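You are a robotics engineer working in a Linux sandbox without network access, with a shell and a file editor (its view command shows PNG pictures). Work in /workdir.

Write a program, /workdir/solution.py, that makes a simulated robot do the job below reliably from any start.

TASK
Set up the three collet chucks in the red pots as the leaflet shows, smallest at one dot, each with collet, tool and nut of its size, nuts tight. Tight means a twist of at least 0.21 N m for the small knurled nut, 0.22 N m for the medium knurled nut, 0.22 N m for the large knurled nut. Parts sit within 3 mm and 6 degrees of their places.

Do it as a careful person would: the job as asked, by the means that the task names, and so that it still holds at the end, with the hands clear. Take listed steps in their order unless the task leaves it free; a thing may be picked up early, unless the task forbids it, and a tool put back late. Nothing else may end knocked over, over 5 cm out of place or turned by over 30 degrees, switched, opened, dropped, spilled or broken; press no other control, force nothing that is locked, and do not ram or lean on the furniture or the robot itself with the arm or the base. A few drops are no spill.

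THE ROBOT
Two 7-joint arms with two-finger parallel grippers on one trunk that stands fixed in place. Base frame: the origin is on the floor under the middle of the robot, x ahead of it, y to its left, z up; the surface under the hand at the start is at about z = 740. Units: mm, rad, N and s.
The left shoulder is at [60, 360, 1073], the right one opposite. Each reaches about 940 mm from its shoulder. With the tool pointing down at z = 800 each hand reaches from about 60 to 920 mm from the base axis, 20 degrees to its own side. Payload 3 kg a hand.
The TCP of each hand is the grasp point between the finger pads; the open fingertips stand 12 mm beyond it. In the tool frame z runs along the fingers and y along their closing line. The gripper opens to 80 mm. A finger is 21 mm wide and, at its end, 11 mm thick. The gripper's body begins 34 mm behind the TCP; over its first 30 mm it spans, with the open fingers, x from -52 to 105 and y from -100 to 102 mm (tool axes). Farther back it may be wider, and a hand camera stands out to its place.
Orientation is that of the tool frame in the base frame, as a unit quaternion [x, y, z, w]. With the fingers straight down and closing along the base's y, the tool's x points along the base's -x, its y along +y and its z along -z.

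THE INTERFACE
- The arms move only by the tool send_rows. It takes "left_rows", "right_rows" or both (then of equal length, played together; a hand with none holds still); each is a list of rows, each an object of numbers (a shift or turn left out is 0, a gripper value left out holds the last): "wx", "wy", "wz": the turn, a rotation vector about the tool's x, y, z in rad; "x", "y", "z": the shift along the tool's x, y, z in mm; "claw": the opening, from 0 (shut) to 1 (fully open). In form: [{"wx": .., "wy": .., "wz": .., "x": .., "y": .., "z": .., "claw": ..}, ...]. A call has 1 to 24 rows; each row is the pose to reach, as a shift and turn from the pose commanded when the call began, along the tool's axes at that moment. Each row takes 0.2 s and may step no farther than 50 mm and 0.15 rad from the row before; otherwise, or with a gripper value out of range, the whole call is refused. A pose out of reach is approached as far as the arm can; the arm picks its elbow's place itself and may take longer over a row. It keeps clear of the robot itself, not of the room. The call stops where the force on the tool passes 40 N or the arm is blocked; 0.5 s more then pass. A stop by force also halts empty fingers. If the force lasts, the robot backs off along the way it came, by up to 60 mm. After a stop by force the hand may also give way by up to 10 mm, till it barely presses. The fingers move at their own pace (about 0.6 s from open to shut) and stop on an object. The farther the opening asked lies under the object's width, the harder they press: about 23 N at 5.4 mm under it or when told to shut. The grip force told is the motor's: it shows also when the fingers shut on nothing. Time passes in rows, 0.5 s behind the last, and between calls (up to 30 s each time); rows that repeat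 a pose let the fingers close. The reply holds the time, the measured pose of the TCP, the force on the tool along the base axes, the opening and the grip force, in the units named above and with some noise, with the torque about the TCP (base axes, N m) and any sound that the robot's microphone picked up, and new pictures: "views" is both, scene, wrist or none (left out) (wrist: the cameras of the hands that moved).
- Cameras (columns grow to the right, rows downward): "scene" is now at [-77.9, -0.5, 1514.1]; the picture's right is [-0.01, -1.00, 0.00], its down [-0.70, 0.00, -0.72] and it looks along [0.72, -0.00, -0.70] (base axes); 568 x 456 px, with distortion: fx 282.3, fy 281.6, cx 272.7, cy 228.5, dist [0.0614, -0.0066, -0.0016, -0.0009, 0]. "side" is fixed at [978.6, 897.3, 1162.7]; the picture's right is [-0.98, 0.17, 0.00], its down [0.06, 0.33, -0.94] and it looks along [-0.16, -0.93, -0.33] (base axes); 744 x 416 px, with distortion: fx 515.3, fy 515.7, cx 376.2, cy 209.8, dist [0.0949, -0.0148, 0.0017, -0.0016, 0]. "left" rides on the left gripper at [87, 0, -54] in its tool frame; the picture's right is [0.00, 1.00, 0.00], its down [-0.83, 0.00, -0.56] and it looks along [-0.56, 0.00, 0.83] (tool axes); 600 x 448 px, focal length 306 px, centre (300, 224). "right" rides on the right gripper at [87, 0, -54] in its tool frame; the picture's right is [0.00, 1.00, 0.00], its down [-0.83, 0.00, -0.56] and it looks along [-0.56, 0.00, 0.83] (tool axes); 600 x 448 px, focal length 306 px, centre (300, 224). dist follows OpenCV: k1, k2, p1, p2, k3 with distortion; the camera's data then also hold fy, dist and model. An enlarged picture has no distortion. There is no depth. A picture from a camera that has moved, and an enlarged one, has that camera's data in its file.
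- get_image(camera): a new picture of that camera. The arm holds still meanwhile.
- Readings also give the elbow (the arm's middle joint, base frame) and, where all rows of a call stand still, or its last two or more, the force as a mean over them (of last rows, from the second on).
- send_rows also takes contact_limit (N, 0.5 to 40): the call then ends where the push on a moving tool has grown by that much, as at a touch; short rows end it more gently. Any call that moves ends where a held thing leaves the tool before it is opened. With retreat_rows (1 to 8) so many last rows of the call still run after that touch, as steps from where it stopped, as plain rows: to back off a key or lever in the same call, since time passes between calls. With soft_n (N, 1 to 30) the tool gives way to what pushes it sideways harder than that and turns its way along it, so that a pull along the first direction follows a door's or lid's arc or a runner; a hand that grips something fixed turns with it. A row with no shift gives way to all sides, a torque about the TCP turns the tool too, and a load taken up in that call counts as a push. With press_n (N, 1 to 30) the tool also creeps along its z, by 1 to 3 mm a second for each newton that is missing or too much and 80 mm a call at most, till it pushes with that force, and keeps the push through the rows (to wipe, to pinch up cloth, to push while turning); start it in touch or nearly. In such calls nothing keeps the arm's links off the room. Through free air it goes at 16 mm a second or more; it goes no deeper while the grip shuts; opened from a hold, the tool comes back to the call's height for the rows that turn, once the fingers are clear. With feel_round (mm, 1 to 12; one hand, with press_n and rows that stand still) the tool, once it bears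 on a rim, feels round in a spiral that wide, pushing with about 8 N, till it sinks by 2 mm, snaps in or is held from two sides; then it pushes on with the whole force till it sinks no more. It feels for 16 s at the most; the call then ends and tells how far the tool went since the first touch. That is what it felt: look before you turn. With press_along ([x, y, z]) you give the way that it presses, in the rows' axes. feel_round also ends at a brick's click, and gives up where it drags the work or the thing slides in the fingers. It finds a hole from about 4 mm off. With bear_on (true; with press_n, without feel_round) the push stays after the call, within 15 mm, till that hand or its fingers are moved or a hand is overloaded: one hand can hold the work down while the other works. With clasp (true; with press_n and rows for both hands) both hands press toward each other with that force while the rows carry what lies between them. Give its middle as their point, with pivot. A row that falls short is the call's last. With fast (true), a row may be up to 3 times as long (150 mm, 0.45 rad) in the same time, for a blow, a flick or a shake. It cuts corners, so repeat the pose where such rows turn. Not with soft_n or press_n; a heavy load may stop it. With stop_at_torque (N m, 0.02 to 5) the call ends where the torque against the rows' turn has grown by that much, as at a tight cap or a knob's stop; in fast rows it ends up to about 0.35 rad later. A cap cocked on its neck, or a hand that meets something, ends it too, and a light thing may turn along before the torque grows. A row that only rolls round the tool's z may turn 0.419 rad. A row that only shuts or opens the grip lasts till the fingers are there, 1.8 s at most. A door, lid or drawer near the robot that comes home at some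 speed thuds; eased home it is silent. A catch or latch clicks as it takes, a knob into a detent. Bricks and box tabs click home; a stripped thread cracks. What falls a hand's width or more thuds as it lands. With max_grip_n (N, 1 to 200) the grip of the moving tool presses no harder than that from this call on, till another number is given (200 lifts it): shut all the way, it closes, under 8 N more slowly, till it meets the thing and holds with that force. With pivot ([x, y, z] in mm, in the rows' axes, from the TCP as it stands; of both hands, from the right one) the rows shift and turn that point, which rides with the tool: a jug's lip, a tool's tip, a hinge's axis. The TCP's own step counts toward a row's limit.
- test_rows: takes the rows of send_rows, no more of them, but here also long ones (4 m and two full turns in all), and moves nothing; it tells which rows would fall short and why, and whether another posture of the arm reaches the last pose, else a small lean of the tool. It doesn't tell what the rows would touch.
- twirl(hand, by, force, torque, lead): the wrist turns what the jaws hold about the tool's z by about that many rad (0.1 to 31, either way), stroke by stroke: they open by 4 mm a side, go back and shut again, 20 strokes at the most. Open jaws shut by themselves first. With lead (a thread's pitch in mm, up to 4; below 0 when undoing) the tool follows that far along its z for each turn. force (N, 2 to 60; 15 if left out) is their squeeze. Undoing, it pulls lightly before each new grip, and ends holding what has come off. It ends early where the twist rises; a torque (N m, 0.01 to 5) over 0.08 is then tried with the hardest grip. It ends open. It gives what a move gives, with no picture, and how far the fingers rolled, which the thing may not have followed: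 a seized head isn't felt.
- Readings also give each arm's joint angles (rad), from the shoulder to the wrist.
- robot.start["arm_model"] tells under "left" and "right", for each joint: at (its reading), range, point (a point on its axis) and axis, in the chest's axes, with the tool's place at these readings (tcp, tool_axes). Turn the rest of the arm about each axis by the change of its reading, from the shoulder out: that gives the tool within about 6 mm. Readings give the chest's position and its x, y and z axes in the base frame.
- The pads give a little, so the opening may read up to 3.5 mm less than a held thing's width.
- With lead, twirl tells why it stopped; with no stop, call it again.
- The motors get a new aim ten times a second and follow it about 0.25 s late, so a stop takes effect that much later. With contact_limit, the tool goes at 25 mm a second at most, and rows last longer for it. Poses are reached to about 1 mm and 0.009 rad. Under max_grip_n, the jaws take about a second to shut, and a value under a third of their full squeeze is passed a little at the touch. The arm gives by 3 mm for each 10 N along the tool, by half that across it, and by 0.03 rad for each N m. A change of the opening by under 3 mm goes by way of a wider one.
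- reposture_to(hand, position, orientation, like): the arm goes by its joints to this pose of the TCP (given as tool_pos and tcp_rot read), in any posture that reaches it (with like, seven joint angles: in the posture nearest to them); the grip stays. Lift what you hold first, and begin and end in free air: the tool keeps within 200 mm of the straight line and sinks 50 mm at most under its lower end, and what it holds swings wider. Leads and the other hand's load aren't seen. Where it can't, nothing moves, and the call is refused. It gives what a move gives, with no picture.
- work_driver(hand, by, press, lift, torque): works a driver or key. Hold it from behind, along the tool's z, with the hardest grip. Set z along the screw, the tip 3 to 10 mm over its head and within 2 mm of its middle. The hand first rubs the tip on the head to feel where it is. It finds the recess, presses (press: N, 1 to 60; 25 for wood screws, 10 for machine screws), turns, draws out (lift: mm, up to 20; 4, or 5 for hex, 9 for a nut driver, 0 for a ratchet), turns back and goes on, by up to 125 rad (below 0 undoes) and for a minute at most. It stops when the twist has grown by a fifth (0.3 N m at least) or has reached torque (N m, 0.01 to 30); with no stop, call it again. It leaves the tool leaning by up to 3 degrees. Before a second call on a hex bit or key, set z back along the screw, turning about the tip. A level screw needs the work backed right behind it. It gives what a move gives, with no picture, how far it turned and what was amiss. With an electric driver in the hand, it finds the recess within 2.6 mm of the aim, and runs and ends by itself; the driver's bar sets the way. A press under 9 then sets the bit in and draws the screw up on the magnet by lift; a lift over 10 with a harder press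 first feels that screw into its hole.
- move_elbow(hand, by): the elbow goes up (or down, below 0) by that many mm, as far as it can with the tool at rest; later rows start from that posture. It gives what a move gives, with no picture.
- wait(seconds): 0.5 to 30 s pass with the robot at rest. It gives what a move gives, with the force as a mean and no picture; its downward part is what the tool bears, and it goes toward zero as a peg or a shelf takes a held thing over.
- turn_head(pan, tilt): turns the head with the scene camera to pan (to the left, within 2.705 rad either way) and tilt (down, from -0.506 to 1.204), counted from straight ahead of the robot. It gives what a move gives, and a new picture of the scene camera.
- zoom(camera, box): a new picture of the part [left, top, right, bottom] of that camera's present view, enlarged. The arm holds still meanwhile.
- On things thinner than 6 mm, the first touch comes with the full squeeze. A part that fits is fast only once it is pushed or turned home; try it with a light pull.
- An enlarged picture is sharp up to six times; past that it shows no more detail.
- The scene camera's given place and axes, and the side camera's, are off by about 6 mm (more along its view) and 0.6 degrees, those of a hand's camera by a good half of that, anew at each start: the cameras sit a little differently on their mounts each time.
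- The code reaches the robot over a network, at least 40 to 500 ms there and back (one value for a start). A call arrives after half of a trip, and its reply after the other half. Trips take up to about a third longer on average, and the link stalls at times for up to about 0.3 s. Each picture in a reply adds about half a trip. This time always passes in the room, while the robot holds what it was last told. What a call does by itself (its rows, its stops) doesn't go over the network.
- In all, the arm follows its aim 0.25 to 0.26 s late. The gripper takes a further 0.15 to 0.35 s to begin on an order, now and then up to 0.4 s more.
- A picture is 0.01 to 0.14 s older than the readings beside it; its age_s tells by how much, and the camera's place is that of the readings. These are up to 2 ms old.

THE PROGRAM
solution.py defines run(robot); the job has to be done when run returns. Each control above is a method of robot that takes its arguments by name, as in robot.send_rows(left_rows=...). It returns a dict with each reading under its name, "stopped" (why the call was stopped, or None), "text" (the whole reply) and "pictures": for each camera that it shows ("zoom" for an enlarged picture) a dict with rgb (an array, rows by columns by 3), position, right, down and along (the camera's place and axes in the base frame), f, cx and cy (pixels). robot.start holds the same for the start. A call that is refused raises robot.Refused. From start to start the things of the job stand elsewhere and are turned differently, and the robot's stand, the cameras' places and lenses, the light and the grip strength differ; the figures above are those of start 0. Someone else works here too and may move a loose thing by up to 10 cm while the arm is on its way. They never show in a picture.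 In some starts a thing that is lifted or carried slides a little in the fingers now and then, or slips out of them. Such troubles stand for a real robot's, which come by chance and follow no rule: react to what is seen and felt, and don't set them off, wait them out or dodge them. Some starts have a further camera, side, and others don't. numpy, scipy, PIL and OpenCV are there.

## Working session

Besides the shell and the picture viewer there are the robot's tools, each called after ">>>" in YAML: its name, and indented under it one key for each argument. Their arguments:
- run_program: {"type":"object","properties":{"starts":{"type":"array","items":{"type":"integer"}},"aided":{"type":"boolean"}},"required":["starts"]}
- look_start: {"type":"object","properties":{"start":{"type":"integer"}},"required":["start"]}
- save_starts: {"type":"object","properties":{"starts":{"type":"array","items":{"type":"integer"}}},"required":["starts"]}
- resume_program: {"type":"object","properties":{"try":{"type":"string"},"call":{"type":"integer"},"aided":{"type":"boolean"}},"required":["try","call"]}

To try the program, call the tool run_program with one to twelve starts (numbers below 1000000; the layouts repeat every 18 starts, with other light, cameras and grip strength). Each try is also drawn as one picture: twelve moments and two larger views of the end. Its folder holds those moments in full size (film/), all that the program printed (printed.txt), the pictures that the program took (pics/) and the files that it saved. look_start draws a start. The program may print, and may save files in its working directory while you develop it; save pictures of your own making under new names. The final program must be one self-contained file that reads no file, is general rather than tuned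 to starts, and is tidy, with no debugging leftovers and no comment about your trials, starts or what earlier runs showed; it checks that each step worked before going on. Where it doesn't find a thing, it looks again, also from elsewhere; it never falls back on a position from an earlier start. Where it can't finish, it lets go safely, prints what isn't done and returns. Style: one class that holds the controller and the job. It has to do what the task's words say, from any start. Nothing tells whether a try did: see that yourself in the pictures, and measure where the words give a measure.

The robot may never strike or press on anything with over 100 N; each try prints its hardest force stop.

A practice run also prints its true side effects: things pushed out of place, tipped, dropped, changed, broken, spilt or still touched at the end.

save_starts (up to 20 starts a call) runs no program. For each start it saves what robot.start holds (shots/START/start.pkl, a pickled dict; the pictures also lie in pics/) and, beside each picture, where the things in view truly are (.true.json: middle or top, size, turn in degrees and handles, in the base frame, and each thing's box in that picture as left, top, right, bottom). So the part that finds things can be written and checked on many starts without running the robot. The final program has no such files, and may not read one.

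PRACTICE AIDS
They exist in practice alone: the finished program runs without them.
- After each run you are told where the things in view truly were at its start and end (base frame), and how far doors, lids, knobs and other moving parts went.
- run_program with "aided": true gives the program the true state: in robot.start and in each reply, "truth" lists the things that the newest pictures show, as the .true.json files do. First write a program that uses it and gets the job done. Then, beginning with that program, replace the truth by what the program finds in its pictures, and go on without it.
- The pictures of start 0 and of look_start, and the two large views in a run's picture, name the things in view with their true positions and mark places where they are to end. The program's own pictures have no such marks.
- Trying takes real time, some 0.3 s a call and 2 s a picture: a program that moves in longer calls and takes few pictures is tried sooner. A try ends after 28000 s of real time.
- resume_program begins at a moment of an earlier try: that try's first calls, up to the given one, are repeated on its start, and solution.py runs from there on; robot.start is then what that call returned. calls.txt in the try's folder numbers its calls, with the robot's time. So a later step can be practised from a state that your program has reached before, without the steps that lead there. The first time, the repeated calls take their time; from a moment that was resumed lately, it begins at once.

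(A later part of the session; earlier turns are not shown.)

```bash
cd /workdir && ls && cat build.sh && wc -l src/*.py
```

```text
__pycache__
build.sh
dev
pics
runs
shots
sol.py
solution.py
src
start0
tmp
#!/bin/sh
cd /workdir; cat src/[a-y]_*.py > sol.py
if [ "$1" = dbg ]; then cat sol.py src/z_debug.py > solution.py; fi
if [ "$1" = final ]; then cp sol.py solution.py; fi
   204 src/a_head.py
    29 src/b_init.py
   360 src/c_see.py
   374 src/d_parts.py
   215 src/e_move.py
   187 src/f_plan.py
   323 src/g_job.py
   115 src/z_debug.py
  1807 total
```

```bash
cd /workdir && cat src/a_head.py src/b_init.py src/e_move.py
```

```text
"""Sets up three collet chucks in the red pots: chucks, collets, tools, then nuts, tightened.

The hand cameras survey the table and are calibrated against each other and the pots. Every part
is a solid of revolution whose outline is fitted to the edges in the pictures. Grasps and paths
are chosen on a height map of what was found. Each part is handled until it is seen in its seat.
Units are mm, rad, N and s; heights in the constants count from the table.
"""
import itertools
from types import SimpleNamespace as Record

import cv2
import numpy as np
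from scipy.optimize import least_squares, linear_sum_assignment
from scipy.spatial.transform import Rotation

HANDS = {'left': 1, 'right': -1}
UP, RISE = np.array([0., 0., 1.]), np.array([0., 0., 1., 0., 0., 0.])
SIZES = ('small', 'medium', 'large')
KINDS = ('chuck', 'collet', 'tool', 'nut')

# The height map and the colour votes share this grid over the work area.
CELL, CORNER, GRID = 2., np.array([150., -760.]), (760, 530)

# Fixtures.
TABLE, TABLE_COLOUR = 740., np.array([68., 90., 120.])
POT_PITCH, POT_TOP, POT_RADIUS, POT_BORE, KEY_OFFSET, KEY_HEIGHT = 90., 63.3, 27., 16.2, 21.5, 7.
PLATE, DOT_RADIUS, DOT_PITCH, DOT_OFFSET = (270., 85., 11.4), 5.6, 15., 34.
LEAFLET_WIDTH, LEAFLET_DEPTH, LEAFLET_HEIGHT, LEAFLET_SLOPE = 420., 193., 265., np.radians(65)
RACKS = {'chuck': Record(foot=(250., 100., 5.), block=(250., 70., 58.), floor=9., pitch=85.),
         'collet': Record(foot=(190., 38., 5.), block=(160., 38., 12.), floor=5., pitch=56.),
         'tool': Record(foot=(190., 36., 5.), block=(160., 35., 32.), floor=5., pitch=56.)}

# Parts, by size.
NOSE_RADIUS, FLANGE_RADIUS, FLANGE, CHUCK_LENGTH = (11., 12.5, 16.), 23., (50.4, 66.4), 102.4
SLOT_HALF_WIDTH, SLOT_FLOOR, CHUCK_BALANCE = 8.3, 16.1, 57.
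COLLET_RADIUS, COLLET_FOOT, COLLET_LENGTH = (8.5, 10.5, 13.), (5.95, 7.45, 9.65), (27.5, 31.5, 34.)
TOOL_RADIUS, TOOL_LENGTH, TOOL_SHADE = (4., 5., 6.), (66., 70., 72.), ((5, 62), (62, 135), (34, 86))
NUT_RADIUS, NUT_LENGTH, NUT_TRAVEL, THREAD_PITCH = (14., 17., 21.), 22.5, 6., 1.5
SEAT_TOP = {'chuck': 116.4, 'collet': 126., 'tool': 164., 'nut': 136.}
# The twist that shows a nut has met its seat, and the twist aimed for: half as much again as is needed.
TWIST_FELT, TWIST_ASKED = .11, .33
# How far above its seat a part may be let go, and how deep it goes in from the first possible touch.
EARLY = {'chuck': 1., 'collet': 5., 'tool': 5., 'nut': 1.}
ENTRY = {'chuck': lambda size: 47., 'collet': lambda size: COLLET_LENGTH[size] - 9.6,
         'tool': lambda size: TOOL_LENGTH[size] - 38., 'nut': lambda size: 50.5}
# The heights above its seat at which a part in a pot is looked for.
RISES = {'chuck': (0, 4, 7, 12), 'collet': (0, 4, 8, 14), 'tool': (0, 8, 16), 'nut': (-6, -3, 0, 4, 8)}
# How far short of its seat a part that has slid in the fingers may stop and still be in.
DROP_IN = {'chuck': 9., 'collet': 9., 'tool': 13., 'nut': 9.}
MOVE_COST, MOST_TRIES, WRING_STROKES = 3., 9, 8

# The share of an outline that must lie on edges for a part to count as seen, and as plainly standing.
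SEEN, PLAIN = .28, .35
# The least length of outline that must do so, less a fifth of all in view.
LEAST_MERIT = {'chuck': 30., 'collet': 11., 'tool': 3.5, 'nut': 17.}

# The robot.
CAMERA_AT, CAMERA_PITCH, CAMERA_FOCAL = np.array([87., 0., -53.]), np.radians(34.2), 305.8
CAMERA_AXES = np.array([[0, -np.cos(CAMERA_PITCH), -np.sin(CAMERA_PITCH)], [1, 0, 0],
                        [0, -np.sin(CAMERA_PITCH), np.cos(CAMERA_PITCH)]])
PICTURE = np.array([600, 448])
PAD_HALF, PAD_AHEAD = 8.75, 3.25
FINGER = (((-9, 9), (0, 13), (-6, 12)), ((-10.5, 10.5), (3, 20), (-15, -6)), ((-10.5, 10.5), (8, 27), (-34, -15)))
BODY = (((-22, 22), (-102, 102), (-44, -34)), ((-31, 31), (-102, 102), (-108, -44)),
        ((-52, -30), (-18, 18), (-82, -42)), ((60, 110), (-15, 15), (-86, -50)), ((30, 80), (-15, 15), (-100, -68)))
BULGE_AT, BULGE_RADIUS = np.array([0., 56., -68.5]), 46.
SHOULDER, UPPER_ARM, FOREARM, FOREARM_KINK = np.array([60., 360., 1073.]), 326.6, 392.8, .21
WRIST_BACK, WRIST_ASIDE, ARM_RADIUS, ELBOW_RADIUS, ELBOW_SWAY = 207., 88., 56., 92., .5
ROLL_RANGE = (-3.648, 2.077)
# Room to keep beside and under the fingers, the hand's body and the arm.
TIGHT, CLOSE = ((2, .8), (2, 1), (4, 2)), ((2, .8), (6, 2), (12, 8))
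ROOMY, WIDE = ((6, .8), (14, 6), (24, 20)), ((14, 15), (24, 15), (30, 20))
YAWS = np.radians(np.arange(0, 360, 15))
# How the hand may be rolled round a lying part and skewed across it, to fit between other things.
DODGES = np.radians(list(itertools.product((0, -8, 8, -16, 16, -26, 26), (0, -10, 10, -20, 20))))
SURVEY = ((330, 380, -.3, 9), (350, 80, .1, 9), (560, 170, 1.1, 22), (600, 430, -1.57, 0),
          (740, 60, -2.6, 22), (800, 330, -2.9, 19))
SURVEY_HEIGHTS, PARK = (1130., 1170., 1150.), np.array([350., 520., 1080.])


def unit(v):
    return v / np.maximum(np.linalg.norm(v, axis=-1, keepdims=True), 1e-9)


def wrap(angle, period=2 * np.pi):
    return (angle + period / 2) % period - period / 2


def turn(vector):
    return Rotation.from_rotvec(vector).as_matrix()


def heading(azimuth):
    return np.stack([np.cos(azimuth), np.sin(azimuth), np.zeros_like(azimuth)], -1)


def tilted(tilt, azimuth):
    """The axis that is tipped from the vertical by tilt toward azimuth."""
    return heading(azimuth) * np.sin(tilt) + UP * np.cos(tilt)


def attitude(angles):
    """Tool axes for a yaw, a lean of the fingers toward heading(yaw + pi), and a cant of their closing line."""
    return Rotation.from_euler('ZXY', np.asarray(angles)[..., [0, 2, 1]] + (0, 0, np.pi)).as_matrix()


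def angles_of(axes):
    return np.stack([np.arctan2(-axes[..., 0, 1], axes[..., 1, 1]), np.arctan2(axes[..., 2, 0], -axes[..., 2, 2]),
                     np.arcsin(axes[..., 2, 1])], -1)


def solid(skin, hollow, circles, faint=()):
    """A solid of revolution: its outside upward, its inside downward, and its plain and faint circles.

    All are given as pairs of radius and height.
    """
    skin, section = np.array(skin, float), np.array(skin + hollow, float)
    rings, limbs = [], []
    for r, z in (*circles, *faint):
        count, weight = int(np.clip(2.5 * r, 16, 48)), .35 if (r, z) in faint else 1.
        rings += [(r, z, a, weight * 2 * np.pi * r / count) for a in np.arange(count) * 2 * np.pi / count]
    for (r0, z0), (r1, z1) in zip(skin, skin[1:]):
        count = int(np.hypot(r1 - r0, z1 - z0) / 2.5) * (z1 - z0 > 2)
        limbs += [(r0 + (r1 - r0) * t, z0 + (z1 - z0) * t, (r1 - r0) / (z1 - z0), side, (z1 - z0) / count)
                  for t in (np.arange(count) + .5) / max(count, 1) for side in (-1, 1)]
    radius, length = section.max(0)
    filled = np.zeros((int(length * 4) + 9, int(radius * 8) + 17), np.uint8)
    for side in (-1, 1):
        cv2.fillPoly(filled, [np.round(section * (4 * side, 4) + (filled.shape[1] // 2, 4)).astype(np.int32)], 1)
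    inside = cv2.erode(filled, np.ones((3, 3), np.uint8))[:, filled.shape[1] // 2:] > 0
    hull = np.vstack([(0, 0), skin, (0, length)])
    cloud = [(r * np.cos(a), r * np.sin(a), z) for p, q in zip(hull, hull[1:])
             for r, z in np.linspace(p, q, int(np.linalg.norm(q - p) / 1.4) + 2)
             for a in np.linspace(0, 2 * np.pi, int(4.5 * r) + 2)]
    return Record(rings=np.array(rings), limbs=np.array(limbs).reshape(-1, 5), inside=inside,
                  skin=skin, cloud=np.array(cloud), radius=radius, length=length)


def box(x, y, z, step):
    """Points on the faces of a box."""
    grid = np.stack(np.meshgrid(*[np.linspace(a, b, int(np.ceil(abs(b - a) / step)) + 1) for a, b in (x, y, z)]), -1)
    points = grid.reshape(-1, 3)
    return points[((points == points.min(0)) | (points == points.max(0))).any(1)]


def ball(radius, count):
    """Points spread evenly over a sphere."""
    return radius * tilted(np.arccos(np.linspace(-1, 1, count))[:, None], np.arange(count) * 2.4)


def placed(points, pose):
    """Points of a solid's own frame, in the frame that its pose is given in."""
    first = unit(np.cross(pose.axis, (.36, .48, .8)))
    return pose.foot + points @ np.stack([first, np.cross(pose.axis, first), pose.axis])


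def shape_of(kind, size):
    nose, collet, tool = NOSE_RADIUS[size], COLLET_RADIUS[size], TOOL_RADIUS[size]
    if kind == 'chuck':
        (low, high), top, r = FLANGE, CHUCK_LENGTH, FLANGE_RADIUS
        flange = [(r, low + .6), (r, low + 6.8), (r, high - 5.2), (r, high - .7)]
        crown = [(nose, high), (nose, top - 11.2), (nose, top - .7), (nose - .9, top)]
        bore = [(collet, top - .7), (.77 * collet, top - 1.87 * collet)]
        return solid([(8.8, 0), (15.9, low - 2), (15.9, low), *flange, *crown],
                     [(collet + .7, top), *bore, (0, bore[1][1]), (0, 0)], [(8.8, 0), *flange, *crown, *bore])
    if kind == 'collet':
        top = COLLET_LENGTH[size]
        foot, crown = (COLLET_FOOT[size], .3), [(collet, top - 1.6), (collet - 1.25, top)]
        bore = [(tool + .2, top - .8), (tool + .2, 0)]
        skin = [(foot[0] - .3, 0), foot, (collet, top - 11), *crown]
        return solid(skin, [(tool + 1, top), *bore], [foot, *crown, *bore])
    if kind == 'tool':
        top, tool = TOOL_LENGTH[size], tool - .1
        stepped = [(tool, top - 17.5), (tool, top - 8.8), (2, top - 8.6), (2, top)]
        tip = ([(tool, top - 2.4)], stepped, [(tool, top - 5.5)])[size]
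        plain, fluted = (tip, []) if tip is stepped else ([], tip)
        return solid([(tool, 0), *tip, (0, top)], [(0, 0)], [(tool, 0), *plain], fluted)
    r, top = NUT_RADIUS[size] - .15, NUT_LENGTH
    skin = [(r - .4, 0), (r, .4), (r, top - 2.3), (r - 2.15, top)]
    hole = [(tool + .85, top - .9), (tool + .85, top - 3.6)]
    return solid(skin, [(tool + 1.7, top), *hole, (nose, top - 3.6), (nose, 0)], [*skin[1:], *hole, (nose, 0)])


def grips_of(kind, size):
    """Where a part can be held: height of the pads' middle, width, and least and most slant of the hand in degrees."""
    if kind == 'chuck':
        return (85., 2 * NOSE_RADIUS[size], 0, 90), (np.mean(FLANGE), 2 * FLANGE_RADIUS, 50, 130)
    if kind == 'collet':
        length, width = COLLET_LENGTH[size], 2 * COLLET_RADIUS[size]
        return (length - 1.5, width, 0, 100), (length - 7, width, 0, 180)
    if kind == 'tool':
        length, width = TOOL_LENGTH[size], 2 * TOOL_RADIUS[size]
        return (length - 18, width, 0, 120), (length / 2, width, 50, 130)
    return (NUT_LENGTH - .8, 2 * NUT_RADIUS[size], 0, 50), (NUT_LENGTH / 2, 2 * NUT_RADIUS[size], 0, 180)


class Trouble(Exception):
    """A step did not go as planned."""


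# A fit that finds nothing to work on in its pictures ends a step just as trouble does.
FAULTS = (Trouble, ValueError, cv2.error)


class Fitter:
    """The controller and the job."""

    def __init__(self, robot):
        self.robot = robot
        self.state = dict(robot.start)
        self.mount, self.mount_weight = {hand: np.zeros(6) for hand in HANDS}, None
        self.table_colour = dict.fromkeys(HANDS, TABLE_COLOUR)
        self.pots, self.row, self.holes = None, 0., {}
        self.bench = self.leaflet = self.first_survey = self.survey_height = None
        self.ground = np.zeros(GRID, np.float32)
        self.heights = self.layers = self.widened = None
        self.parts = {(kind, size): Record(kind=kind, size=size, name=f'{SIZES[size]} {kind}',
                                           shape=shape_of(kind, size), grips=grips_of(kind, size), pose=None,
                                           first=None, done=False, doubtful=False, jammed=False, failed=[],
                                           tries=0, setbacks=0)
                      for kind in KINDS for size in range(3)}
        self.spots, self.carrying = [], None
        wall, mouth = [(POT_RADIUS, 0), (POT_RADIUS, POT_TOP - PLATE[2])], (POT_BORE, POT_TOP - PLATE[2])
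        self.pot_shape = solid(wall, [mouth, (9, 3), (0, 3), (0, 0)], [*wall, mouth])
        self.finger = np.vstack([box(*extent, 4.) for extent in FINGER])
        collar = [np.c_[radius * heading(YAWS)[:, :2], np.full(len(YAWS), -back)]
                  for radius in (45, 68, 90) for back in (108, 140)]
        bulges = [BULGE_AT * (1, side, 1) + ball(BULGE_RADIUS, 260) for side in (-1, 1)]
        body = np.vstack([box(*extent, 10.) for extent in BODY] + collar + bulges)
        self.body = body[np.linalg.norm(abs(body) - abs(BULGE_AT), axis=1) > BULGE_RADIUS - 1]
        self.bowl = np.vstack([-UP, *(tilted(tilt, YAWS[::step]) for tilt, step in ((2.5, 4), (2, 2), (1.57, 2)))])
        self.chart()

    # ---------------------------------------------------------------- moving

    def call(self, name, **arguments):
        try:
            reply = getattr(self.robot, name)(**arguments)
        except self.robot.Refused as refusal:
            raise Trouble(f'{name} was refused: {refusal}') from refusal
        self.state.update({key: value for key, value in reply.items() if key.startswith(tuple(HANDS))})
        return reply

    def tool(self, hand):
        """The measured place and axes of a hand's TCP."""
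        return (np.array(self.state[f'{hand}_tool_pos'], float),
                Rotation.from_quat(self.state[f'{hand}_tcp_rot']).as_matrix())

    def stance(self, hand):
        """The measured pose as x, y, z, yaw, lean and cant, the yaw counted the way the wrist is wound."""
        place, axes = self.tool(hand)
        yaw, lean, cant = angles_of(axes)
        wound = self.bearing(hand, place) + HANDS[hand] * self.state[f'{hand}_joint angles'][6]
        return np.r_[place, wound + wrap(yaw - wound), lean, cant]

    @staticmethod
    def bearing(hand, places):
        return np.arctan2(places[..., 1] - SHOULDER[1] * HANDS[hand], places[..., 0] - SHOULDER[0])

    def rows(self, hand, stances):
        place, axes = self.tool(hand)
        shifts = (stances[:, :3] - place) @ axes
        turns = Rotation.from_matrix(axes.T @ attitude(stances[:, 3:])).as_rotvec()
        for before, vector in zip(turns, turns[1:]):
            if np.linalg.norm(vector - before) > np.pi:
                vector -= 2 * np.pi * unit(vector)
        return [dict(zip(('x', 'y', 'z', 'wx', 'wy', 'wz'), map(float, row))) for row in np.c_[shifts, turns]]

    @staticmethod
    def spaced(corners, step, angle):
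        """Stances along a line through corners, at most step and angle apart."""
        stances = []
        for a, b in zip(corners, corners[1:]):
            count = max(np.linalg.norm(b[:3] - a[:3]) / step, np.linalg.norm(b[3:] - a[3:]) / angle, 1)
            stances += list(np.linspace(a, b, int(np.ceil(count - 1e-6)) + 1)[1:])
        return np.array(stances)

    def follow(self, hand, *corners, step=42., gap=None, **options):
        """Moves through stances and gives the reason for a stop, if there was one."""
        stances = self.spaced([self.stance(hand), *corners], step, .125)
        for part in np.array_split(stances, np.ceil(len(stances) / 21)):
            lead_in = self.spaced([self.stance(hand), part[0]], step * 1.1, .1)
            if len(lead_in) > 4:
                return 'it fell behind'
            rows = self.rows(hand, np.vstack([lead_in, part[1:]]))
            if gap is not None:
                rows[0]['claw'] = min(gap / 80, 1.)
            stopped = self.call('send_rows', **{f'{hand}_rows': rows}, **options)['stopped']
            if stopped:
                return stopped
        return None

    def go(self, hand, *corners, **options):
        """Moves through free air."""
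        for way in (corners, corners[-1:]):
            stopped = self.follow(hand, *way, **options)
            error = self.stance(hand) - corners[-1]
            if stopped or np.linalg.norm(error[:3]) > 25:
                break
            if np.linalg.norm(error[:3]) < 8 and np.linalg.norm(wrap(error[3:])) < .08:
                return
        raise Trouble(f'the {hand} hand did not get through: {stopped or "out of reach"}')

    def trim(self, hand, stance, tolerance=.3):
        """Takes out what error a move has left."""
        for _ in range(3):
            error = self.stance(hand) - stance
            if np.linalg.norm(error[:2]) < tolerance and np.linalg.norm(error[3:]) < .012:
                break
            self.go(hand, stance)

    def grip(self, hand, gap):
        self.call('send_rows', **{f'{hand}_rows': [{'claw': min(gap / 80, 1.)}]})
        return self.state[f'{hand}_finger_gap']

    def route(self, hand, start, goal, load=None):
        """Corners of a way that clears everything between two stances, and loose parts wherever they may be."""
        loose = max([0] + [part.shape.length for part in self.parts.values() if not part.done and part.kind != 'tool'])
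        line = np.vstack([start, self.spaced([start, goal], 20., .06)])
        needed = line[:, 2] - self.headroom(hand, line, 80., WIDE, load, loose)
        needed[[0, -1]] = np.maximum(needed[[0, -1]], line[[0, -1], 2])
        needed = np.maximum.reduce([needed, np.r_[needed[1:], 0], np.r_[0, needed[:-1]]])
        line[:, 2] = np.minimum(np.maximum.accumulate(needed), np.maximum.accumulate(needed[::-1])[::-1])
        return [*line[:-1:2], line[-1], goal]

    def make_way(self, hand):
        for other in HANDS:
            if other != hand and not self.parked(other):
                self.park(other)

    def travel(self, hand, goal, load=None, **options):
        self.make_way(hand)
        *way, goal = self.route(hand, self.stance(hand), goal, load)
        self.go(hand, *way, **options)
        self.lift_elbow(hand)
        self.go(hand, goal, **options)

    def lift_elbow(self, hand):
        """Brings the elbow back up where it has drifted aside."""
        sag = self.posture(hand, self.stance(hand)[None]).elbows[0][0, 2] - self.state[f'{hand}_elbow'][2]
        if sag > 12:
            self.call('move_elbow', hand=hand, by=float(sag))

    @staticmethod
    def parking(hand):
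        return np.r_[PARK * (1, HANDS[hand], 1), -.6 * HANDS[hand], 0, 0]

    def parked(self, hand):
        return np.linalg.norm(self.stance(hand)[:3] - self.parking(hand)[:3]) < 30

    def park(self, hand):
        self.go(hand, *self.route(hand, self.stance(hand), self.parking(hand)))
        self.lift_elbow(hand)

    def reachable(self, hand, *stances):
        """Whether the arm can get from where it is to each of these stances in turn, over the top."""
        self.make_way(hand)
        corners = [self.stance(hand)]
        for stance in stances:
            height = max(corners[-1][2], stance[2])
            corners += [np.r_[corners[-1][:2], height, corners[-1][3:]], np.r_[stance[:2], height, stance[3:]], stance]
        way = self.spaced(corners, 400., .9)
        return 'fall short' not in self.call('test_rows', **{f'{hand}_rows': self.rows(hand, way[:24])})['text']

    # ---------------------------------------------------------------- room for the arm

    def chart(self, part=None, counts=(True, True, True)):
        """Draws up the height maps: one of what may hide a part, and one each for the fingers, hand and arm.

        counts tells for which of the three the part itself is in the way. A lost part may stand in any pot.
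        """
        def add(heights, things):
            heights = heights.copy()
            for thing in things:
                if thing and thing.pose:
                    points = placed(thing.shape.cloud, thing.pose)
                    np.maximum.at(heights, self.cells(points), (points[:, 2] - TABLE).astype(np.float32))
            return heights

        self.heights = add(self.ground, [other for other in self.parts.values() if other is not part])
        lost = [other for other in self.parts.values()
                if other.first and (other.doubtful or not other.pose) and other.tries < MOST_TRIES]
        rest = add(self.heights, self.spots + [spot for other in lost for spot in self.pot_spots(other)])
        whole = add(rest, [part])
        self.layers, self.widened = [whole if count else rest for count in counts], {}

    def height_near(self, layer, radius, points):
        if (layer, radius) not in self.widened:
            disc = cv2.getStructuringElement(cv2.MORPH_ELLIPSE, (2 * round(radius / CELL) + 1,) * 2)
            self.widened[layer, radius] = cv2.dilate(self.layers[layer], disc)
        return TABLE + self.widened[layer, radius][self.cells(points)]

    @staticmethod
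    def posture(hand, stances):
        """The places and angles of the wrist of an arm that has its elbow up, and where the elbow may sway to."""
        axes, shoulder = attitude(stances[:, 3:]), SHOULDER * (1, HANDS[hand], 1)
        z = axes[..., 2]
        flange = stances[:, :3] - WRIST_BACK * z
        wrist = flange - WRIST_ASIDE * unit((flange - shoulder) * (1, 1, 0))
        for _ in range(3):
            ray = wrist - shoulder
            span, level = np.linalg.norm(ray, axis=1), unit(ray * (1, 1, 0))
            corner = np.arccos(np.clip((span ** 2 + FOREARM ** 2 - UPPER_ARM ** 2) / (2 * span * FOREARM), -1, 1))
            pitch = (np.arcsin(unit(ray)[:, 2]) - corner - FOREARM_KINK)[:, None]
            forearm = level * np.cos(pitch) + UP * np.sin(pitch)
            bend = np.arccos((forearm * z).sum(1))
            aside = unit(forearm - z * np.cos(bend)[:, None])
            wrist = flange - WRIST_ASIDE * aside
        roll = HANDS[hand] * np.arctan2(-(aside * axes[..., 1]).sum(1), -(aside * axes[..., 0]).sum(1))
        middle = np.mean(ROLL_RANGE)
        ray = unit(wrist - shoulder)
        upward, hub = unit(UP - ray * ray[:, 2:]), wrist - ray * FOREARM * np.cos(corner)[:, None]
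        upward = upward * FOREARM * np.sin(corner)[:, None]
        elbows = [hub + upward * np.cos(sway) + np.cross(upward, ray) * np.sin(sway)
                  for sway in (0, -ELBOW_SWAY, ELBOW_SWAY)]
        return Record(wrist=wrist, flange=flange, elbows=elbows, forearm=forearm, bend=bend,
                      roll=middle + wrap(roll - middle), span=np.linalg.norm(wrist - shoulder, axis=1),
                      flipped=((UP * np.cos(pitch) - level * np.sin(pitch)) * z).sum(1) > 0)

    def strain(self, hand, stances):
        """How awkward each stance is for the arm (infinite if out of reach); winds the yaws the wrist's way."""
        arm = self.posture(hand, stances)
        wound = self.bearing(hand, stances) + HANDS[hand] * arm.roll
        stances[:, 3] = wound + wrap(stances[:, 3] - wound)
        play = np.minimum(arm.roll - ROLL_RANGE[0], ROLL_RANGE[1] - arm.roll)
        strain = ((np.maximum(arm.span - 635, 0) / 36) ** 2 + np.maximum(.6 - play, 0) * 2 +
                  np.maximum(.7 - arm.bend, 0) * 3 + 3 * arm.flipped)
        return np.where((arm.span < 704) & (arm.span > 230) & (play > .12) & (arm.bend > .25), strain, np.inf)

    def headroom(self, hand, stances, gap, margins, load=None, least=0.):
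        """How far each stance could sink before the fingers, hand, load or arm come too near anything."""
        gap = np.broadcast_to(gap, len(stances))
        if len(stances) > 200:
            return np.concatenate([self.headroom(hand, stances[i:i + 200], gap[i:i + 200], margins, load, least)
                                   for i in range(0, len(stances), 200)])
        axes, arm = attitude(stances[:, 3:]), self.posture(hand, stances)
        body = self.body if load is None else np.vstack([self.body, load])
        finger = self.finger + gap[:, None, None] * (0, .5, 0)
        joints = [arm.flange + axes[..., 2] * 40, arm.flange - axes[..., 2] * 30, (arm.flange + arm.wrist) / 2,
                  *(arm.wrist - arm.forearm * along for along in range(0, 300, 60))]
        clouds = [stances[:, None, :3] + points @ axes.transpose(0, 2, 1)
                  for points in (np.hstack([finger, finger * (1, -1, 1)]), body)]
        joints += [(elbow + arm.wrist) / 2 for elbow in arm.elbows]
        clouds.append(np.hstack([joint[:, None] + ARM_RADIUS * self.bowl for joint in joints] +
                                [elbow[:, None] + ELBOW_RADIUS * self.bowl for elbow in arm.elbows]))
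        return np.min([(cloud[..., 2] - above - np.maximum(self.height_near(layer, aside, cloud), TABLE + least)).min(1)
                       for layer, (cloud, (aside, above)) in enumerate(zip(clouds, margins))], 0)
```

```bash
cd /workdir && cat src/f_plan.py
```

```text
    # ---------------------------------------------------------------- choosing grasps

    def seat(self, part):
        """The pose in which a part is to be let go: on the axis of the part or pot that takes it."""
        place = self.pots[part.size]
        if part.kind != 'chuck':
            below = self.parts['collet' if part.kind == 'tool' else 'chuck', part.size]
            place = (below.pose.foot + below.pose.axis * below.shape.length)[:2]
        return Record(foot=np.r_[place, TABLE + SEAT_TOP[part.kind] - part.shape.length], axis=UP,
                      slots=self.row + np.pi / 2 if part.kind == 'chuck' else None)

    def options(self, part, pose, leeway=None, keyed=False, dodges=DODGES[:1]):
        """The ways to hold a part at a pose, as lists of (cost, stance, gap), by the hold that they make.

        The hand may stay higher by leeway; without one, by as much as leaves the part between the pads.
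        A keyed hold also fixes where the chuck's slots are in the hand.
        """
        tilt, azimuth = np.arccos(np.clip(pose.axis[2], -1, 1)), np.arctan2(pose.axis[1], pose.axis[0])
        if np.sin(tilt) < .12:
            ways = [(i % 12 if keyed else None, yaw + (pose.slots if keyed else 0), np.pi * (tilt > 1), 0, 0)
                    for i, yaw in enumerate(YAWS)]
        else:
            ways = [(None, *way, *dodge) for way in ((azimuth, tilt), (azimuth + np.pi, -tilt)) for dodge in dodges]
        found = {}
        for hand, (number, (height, width, least, most)) in itertools.product(HANDS, enumerate(part.grips)):
            holds = [(slant, key, yaw, wrap(np.radians(slant) + tipped), *dodge) for key, yaw, tipped, *dodge in ways
                     for slant in range(-175, 181, 5) if least <= abs(slant) <= most]
            holds = [hold for hold in holds if -.9 < hold[3] < 1.25]
            if not holds:
                continue
            yaw, lean, roll, skew = np.array([hold[2:] for hold in holds]).T
            axes = turn(skew[:, None] * UP) @ turn(roll[:, None] * pose.axis) @ attitude(np.c_[yaw, lean, 0 * yaw])
            stances = np.c_[pose.foot + pose.axis * height - PAD_AHEAD * axes[..., 2], angles_of(axes)]
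            costs = self.strain(hand, stances) + 2 * abs(lean) + 5 * abs(roll) + 8 * abs(skew) + .4 * number
            gaps = (width + 8 + 24 * abs(np.sin(roll)) + 18 * abs(np.sin(skew))) / np.cos(roll) / np.cos(skew)
            limit = np.full(len(holds), leeway) if leeway else (
                PAD_HALF * (np.cos(lean) + abs(np.sin(lean))) - 2.5 if np.sin(tilt) > .5 else
                np.full(len(holds), 2. + 6 * number))
            usable = np.flatnonzero(np.isfinite(costs))
            if len(usable):
                rise = np.maximum(-self.headroom(hand, stances[usable], gaps[usable], CLOSE), 0)
                stances[usable, 2] += rise
                costs[usable] += .2 * rise + 1.2
                usable = usable[rise <= limit[usable]]
            if len(usable):
                roomy = usable[self.headroom(hand, stances[usable], gaps[usable] + 8, ROOMY) > -.01]
                costs[roomy] -= 1.2
                gaps[roomy] += 8
            for i in usable:
                found.setdefault((hand, number, *holds[i][:2]), []).append((costs[i], stances[i], gaps[i]))
        return found

    def clearings(self):
        """Free places on the table, well away from everything and in reach of both arms if possible."""
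        room = cv2.distanceTransform((self.bench & (self.layers[0] == 0)).astype(np.uint8), cv2.DIST_L2, 5) * CELL
        far = np.maximum(*[np.hypot(*self.local(Record(at=SHOULDER[:2] * (1, side), yaw=0))) for side in (1, -1)])
        worth = (np.minimum(room, 110) - .25 * np.maximum(far - 640, 0) + 100) * (room > 45)
        places = []
        for _ in range(3):
            places.append(CORNER + CELL * np.array(cv2.minMaxLoc(worth)[3]))
            worth[np.hypot(*self.local(Record(at=places[-1], yaw=0))) < 110] = 0
        return places

    def layovers(self, part):
        """Poses on the table from which a part can be gripped anew, each with the ways to put it so and to take it."""
        lying, stops, leans = self.lying_tilt(part), [], (0, -.3, .3) if part.kind == 'nut' else (0, -.3, .3, .45)
        for place in self.clearings():
            rests = [[(lying + extra, azimuth) for extra in leans] for azimuth in YAWS[::2]]
            if part.kind in ('collet', 'nut'):
                rests.append([(0, 0)])
            for rest in rests:
                poses = [self.rest_pose(part, place, 0, *way) for way in rest]
                puts = [(pose, self.options(part, pose, 6.), 4 * abs(way[0] - rest[0][0]))
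                        for pose, way in zip(poses, rest)]
                stops.append(Record(puts=puts, takes=self.options(part, poses[0]), onward=np.inf))
        return stops

    @staticmethod
    def cheapest(takes, puts):
        """The least cost of a move by one of some holds to one of some targets."""
        return min((min(way[0] for way in takes[hold]) + min(way[0] for way in ways[hold]) + extra
                    for _, ways, extra in puts for hold in ways if hold in takes), default=np.inf)

    def plan(self, part, takes=None):
        """The next move of a part: straight to its seat if that is easy, else by way of the table.

        takes is given for a part that is already in the hand. Gives None if there is no such move.
        """
        seat, keyed = self.seat(part), part.kind == 'chuck' and part.pose.slots is not None
        if not takes:
            self.chart(part, (False, True, True))
            takes = self.options(part, part.pose, dodges=DODGES)
            takes.update(self.options(part, part.pose, keyed=True) if keyed else {})
            takes = {hold: [(cost + self.mistrust(part, hold[0], stance), stance, gap) for cost, stance, gap in ways]
                     for hold, ways in takes.items()}
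        self.chart(part, (False, False, False))
        finals = [(seat, self.options(part, seat, EARLY[part.kind], seat.slots is not None), 0)]
        if part.kind == 'chuck' and not (keyed and self.at_pot(part)):
            on_keys = Record(foot=seat.foot + UP * KEY_HEIGHT, axis=UP)
            finals.append((on_keys, self.options(part, on_keys, EARLY[part.kind]), MOVE_COST))
        puts = finals
        if self.cheapest(takes, finals) > MOVE_COST + 3:
            stops = self.layovers(part)
            for _ in range(2):
                for stop in stops:
                    stop.onward = self.cheapest(stop.takes, puts) + MOVE_COST
                puts = finals + [(pose, ways, extra + stop.onward) for stop in stops if np.isfinite(stop.onward)
                                 for pose, ways, extra in stop.puts]
        moves = []
        for target, ways, extra in puts:
            for hold in ways.keys() & takes.keys():
                yaw, idle = self.stance(hold[0])[3], .5 * self.parked(hold[0])
                moves += [Record(part=part, hand=hold[0], key=hold, grip=part.grips[hold[1]], target=target,
                                 take=take, sidle=np.zeros(3), put=put, open=opening, release=release,
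                                 cost=first + second + extra + idle + .1 * (abs(take[3] - yaw) + abs(put[3] - take[3])))
                          for first, take, opening in takes[hold] for second, put, release in ways[hold]]
        refused = []
        for move in sorted(moves, key=lambda move: move.cost):
            if len(refused) < 25 and not any(move.hand == other.hand and abs(move.take - other.take).max() < 1 and
                                             abs(move.put - other.put).max() < .3 for other in refused):
                if self.reachable(move.hand, move.take, move.put + RISE * 50, move.put):
                    return move
                refused.append(move)
        return None

    def pinches(self, part, hand):
        """All ways to pinch a part in a tight place: askew, by its top, or by its ends.

        For its ends the fingers may come down beside it and then sidle up as far as there is room.
        """
        axis, cloud = part.pose.axis, placed(part.shape.cloud[::5], part.pose)
        ways = np.array(list(itertools.product(YAWS + np.arctan2(axis[1], axis[0]), np.linspace(-.8, 1.15, 14),
                                               (-.3, -.15, 0, .15, .3), (-.4, -.2, 0, .2, .4), range(-18, 19, 6))))
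        angles, along, aside, axes = ways[:, :3], ways[:, 3], ways[:, 4], attitude(ways[:, :3])
        skew = np.arcsin(abs(axes[..., 1] @ axis) * .999)
        by_ends = (skew > 1.28) & (along == 0)
        across = aside[:, None] * np.where(by_ends[:, None], heading(angles[:, 0]), axes[..., 0])
        pads = self.middle(part) + np.outer(along, axis) * part.shape.length + across
        stances, sidles = np.c_[pads - PAD_AHEAD * axes[..., 2], angles], -across * by_ends[:, None]
        gaps = 6 + np.minimum(2 * abs(axes[..., 1] @ cloud[::4].T - (axes[..., 1] * pads).sum(1)[:, None]).max(1),
                              2 * (part.shape.radius + (abs(aside) + 11) * np.sin(skew)) / np.cos(skew))
        costs = self.strain(hand, stances) + abs(ways[:, 1:]) @ (1, 3, 3, .1) + 4 * np.sin(2 * skew)
        usable = np.flatnonzero(np.isfinite(costs) & (gaps < 80) & (by_ends | (skew < .85) & (abs(aside) < 7)))
        stances[usable, 2] += np.maximum(-self.headroom(hand, stances[usable], gaps[usable], TIGHT), 0)
        found = []
        for i in usable:
            x, y, z = ((cloud - stances[i, :3] - sidles[i]) @ axes[i]).T
            band = abs(x) < PAD_HALF - 2
            caught = band & (abs(z - PAD_AHEAD) < PAD_HALF - 2)
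            if caught.any() and z.min() > -30:
                # The pads must meet the part where its sides are steep, or they squeeze it out.
                firmness = min(y[caught].max(), -y[caught].min()) / abs(y[band & (abs(z - z[caught].max()) < 6)]).max()
                if firmness > .8:
                    found.append(Record(part=part, hand=hand, take=stances[i], sidle=sidles[i], open=gaps[i],
                                        cost=costs[i] + 15 * (1 - firmness) + self.mistrust(part, hand, stances[i])))
        return found

    def plan_escape(self, part):
        """A move that only gets a part out into the open, the way up that it is."""
        self.chart(part, (False, True, True))
        moves = sorted((move for hand in HANDS for move in self.pinches(part, hand)), key=lambda move: move.cost)
        self.chart(part, (False, False, False))
        middle, spins = self.middle(part), np.repeat(wrap(YAWS[::2]), 3)
        height = middle[2] + TABLE - placed(part.shape.cloud, part.pose)[:, 2].min()
        places, turns = np.c_[np.tile(self.clearings(), (12, 1)), np.full(36, height)], turn(spins[:, None] * UP)
        for move in moves[:20]:
            take, move.release = move.take, move.open + 6
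            puts = np.c_[places + turns @ (take[:3] + move.sidle - middle), take[3] + spins, np.tile(take[4:], (36, 1))]
            rise = np.maximum(-self.headroom(move.hand, puts, move.release, CLOSE), 0)
            puts[:, 2] += rise
            costs = self.strain(move.hand, puts) + .3 * abs(spins) + .3 * rise
            best = costs.argmin()
            if costs[best] < 9 and self.reachable(move.hand, take, puts[best]):
                move.put, move.target = puts[best], Record(foot=places[best] + turns[best] @ (part.pose.foot - middle),
                                                           axis=turns[best] @ part.pose.axis)
                return move
        raise Trouble(f'no way was found to grip the {part.name}')

    @staticmethod
    def mistrust(part, hand, stance):
        """The extra cost of a grasp that is like those which have gone wrong."""
        return sum(.6 + 2 * (np.linalg.norm(stance[3:] - move.take[3:]) < .4)
                   for move in part.failed if move.hand == hand)

    def at_pot(self, part, pose=None):
        return np.linalg.norm(self.middle(part, pose)[:2] - self.pots[part.size]) < 8
```

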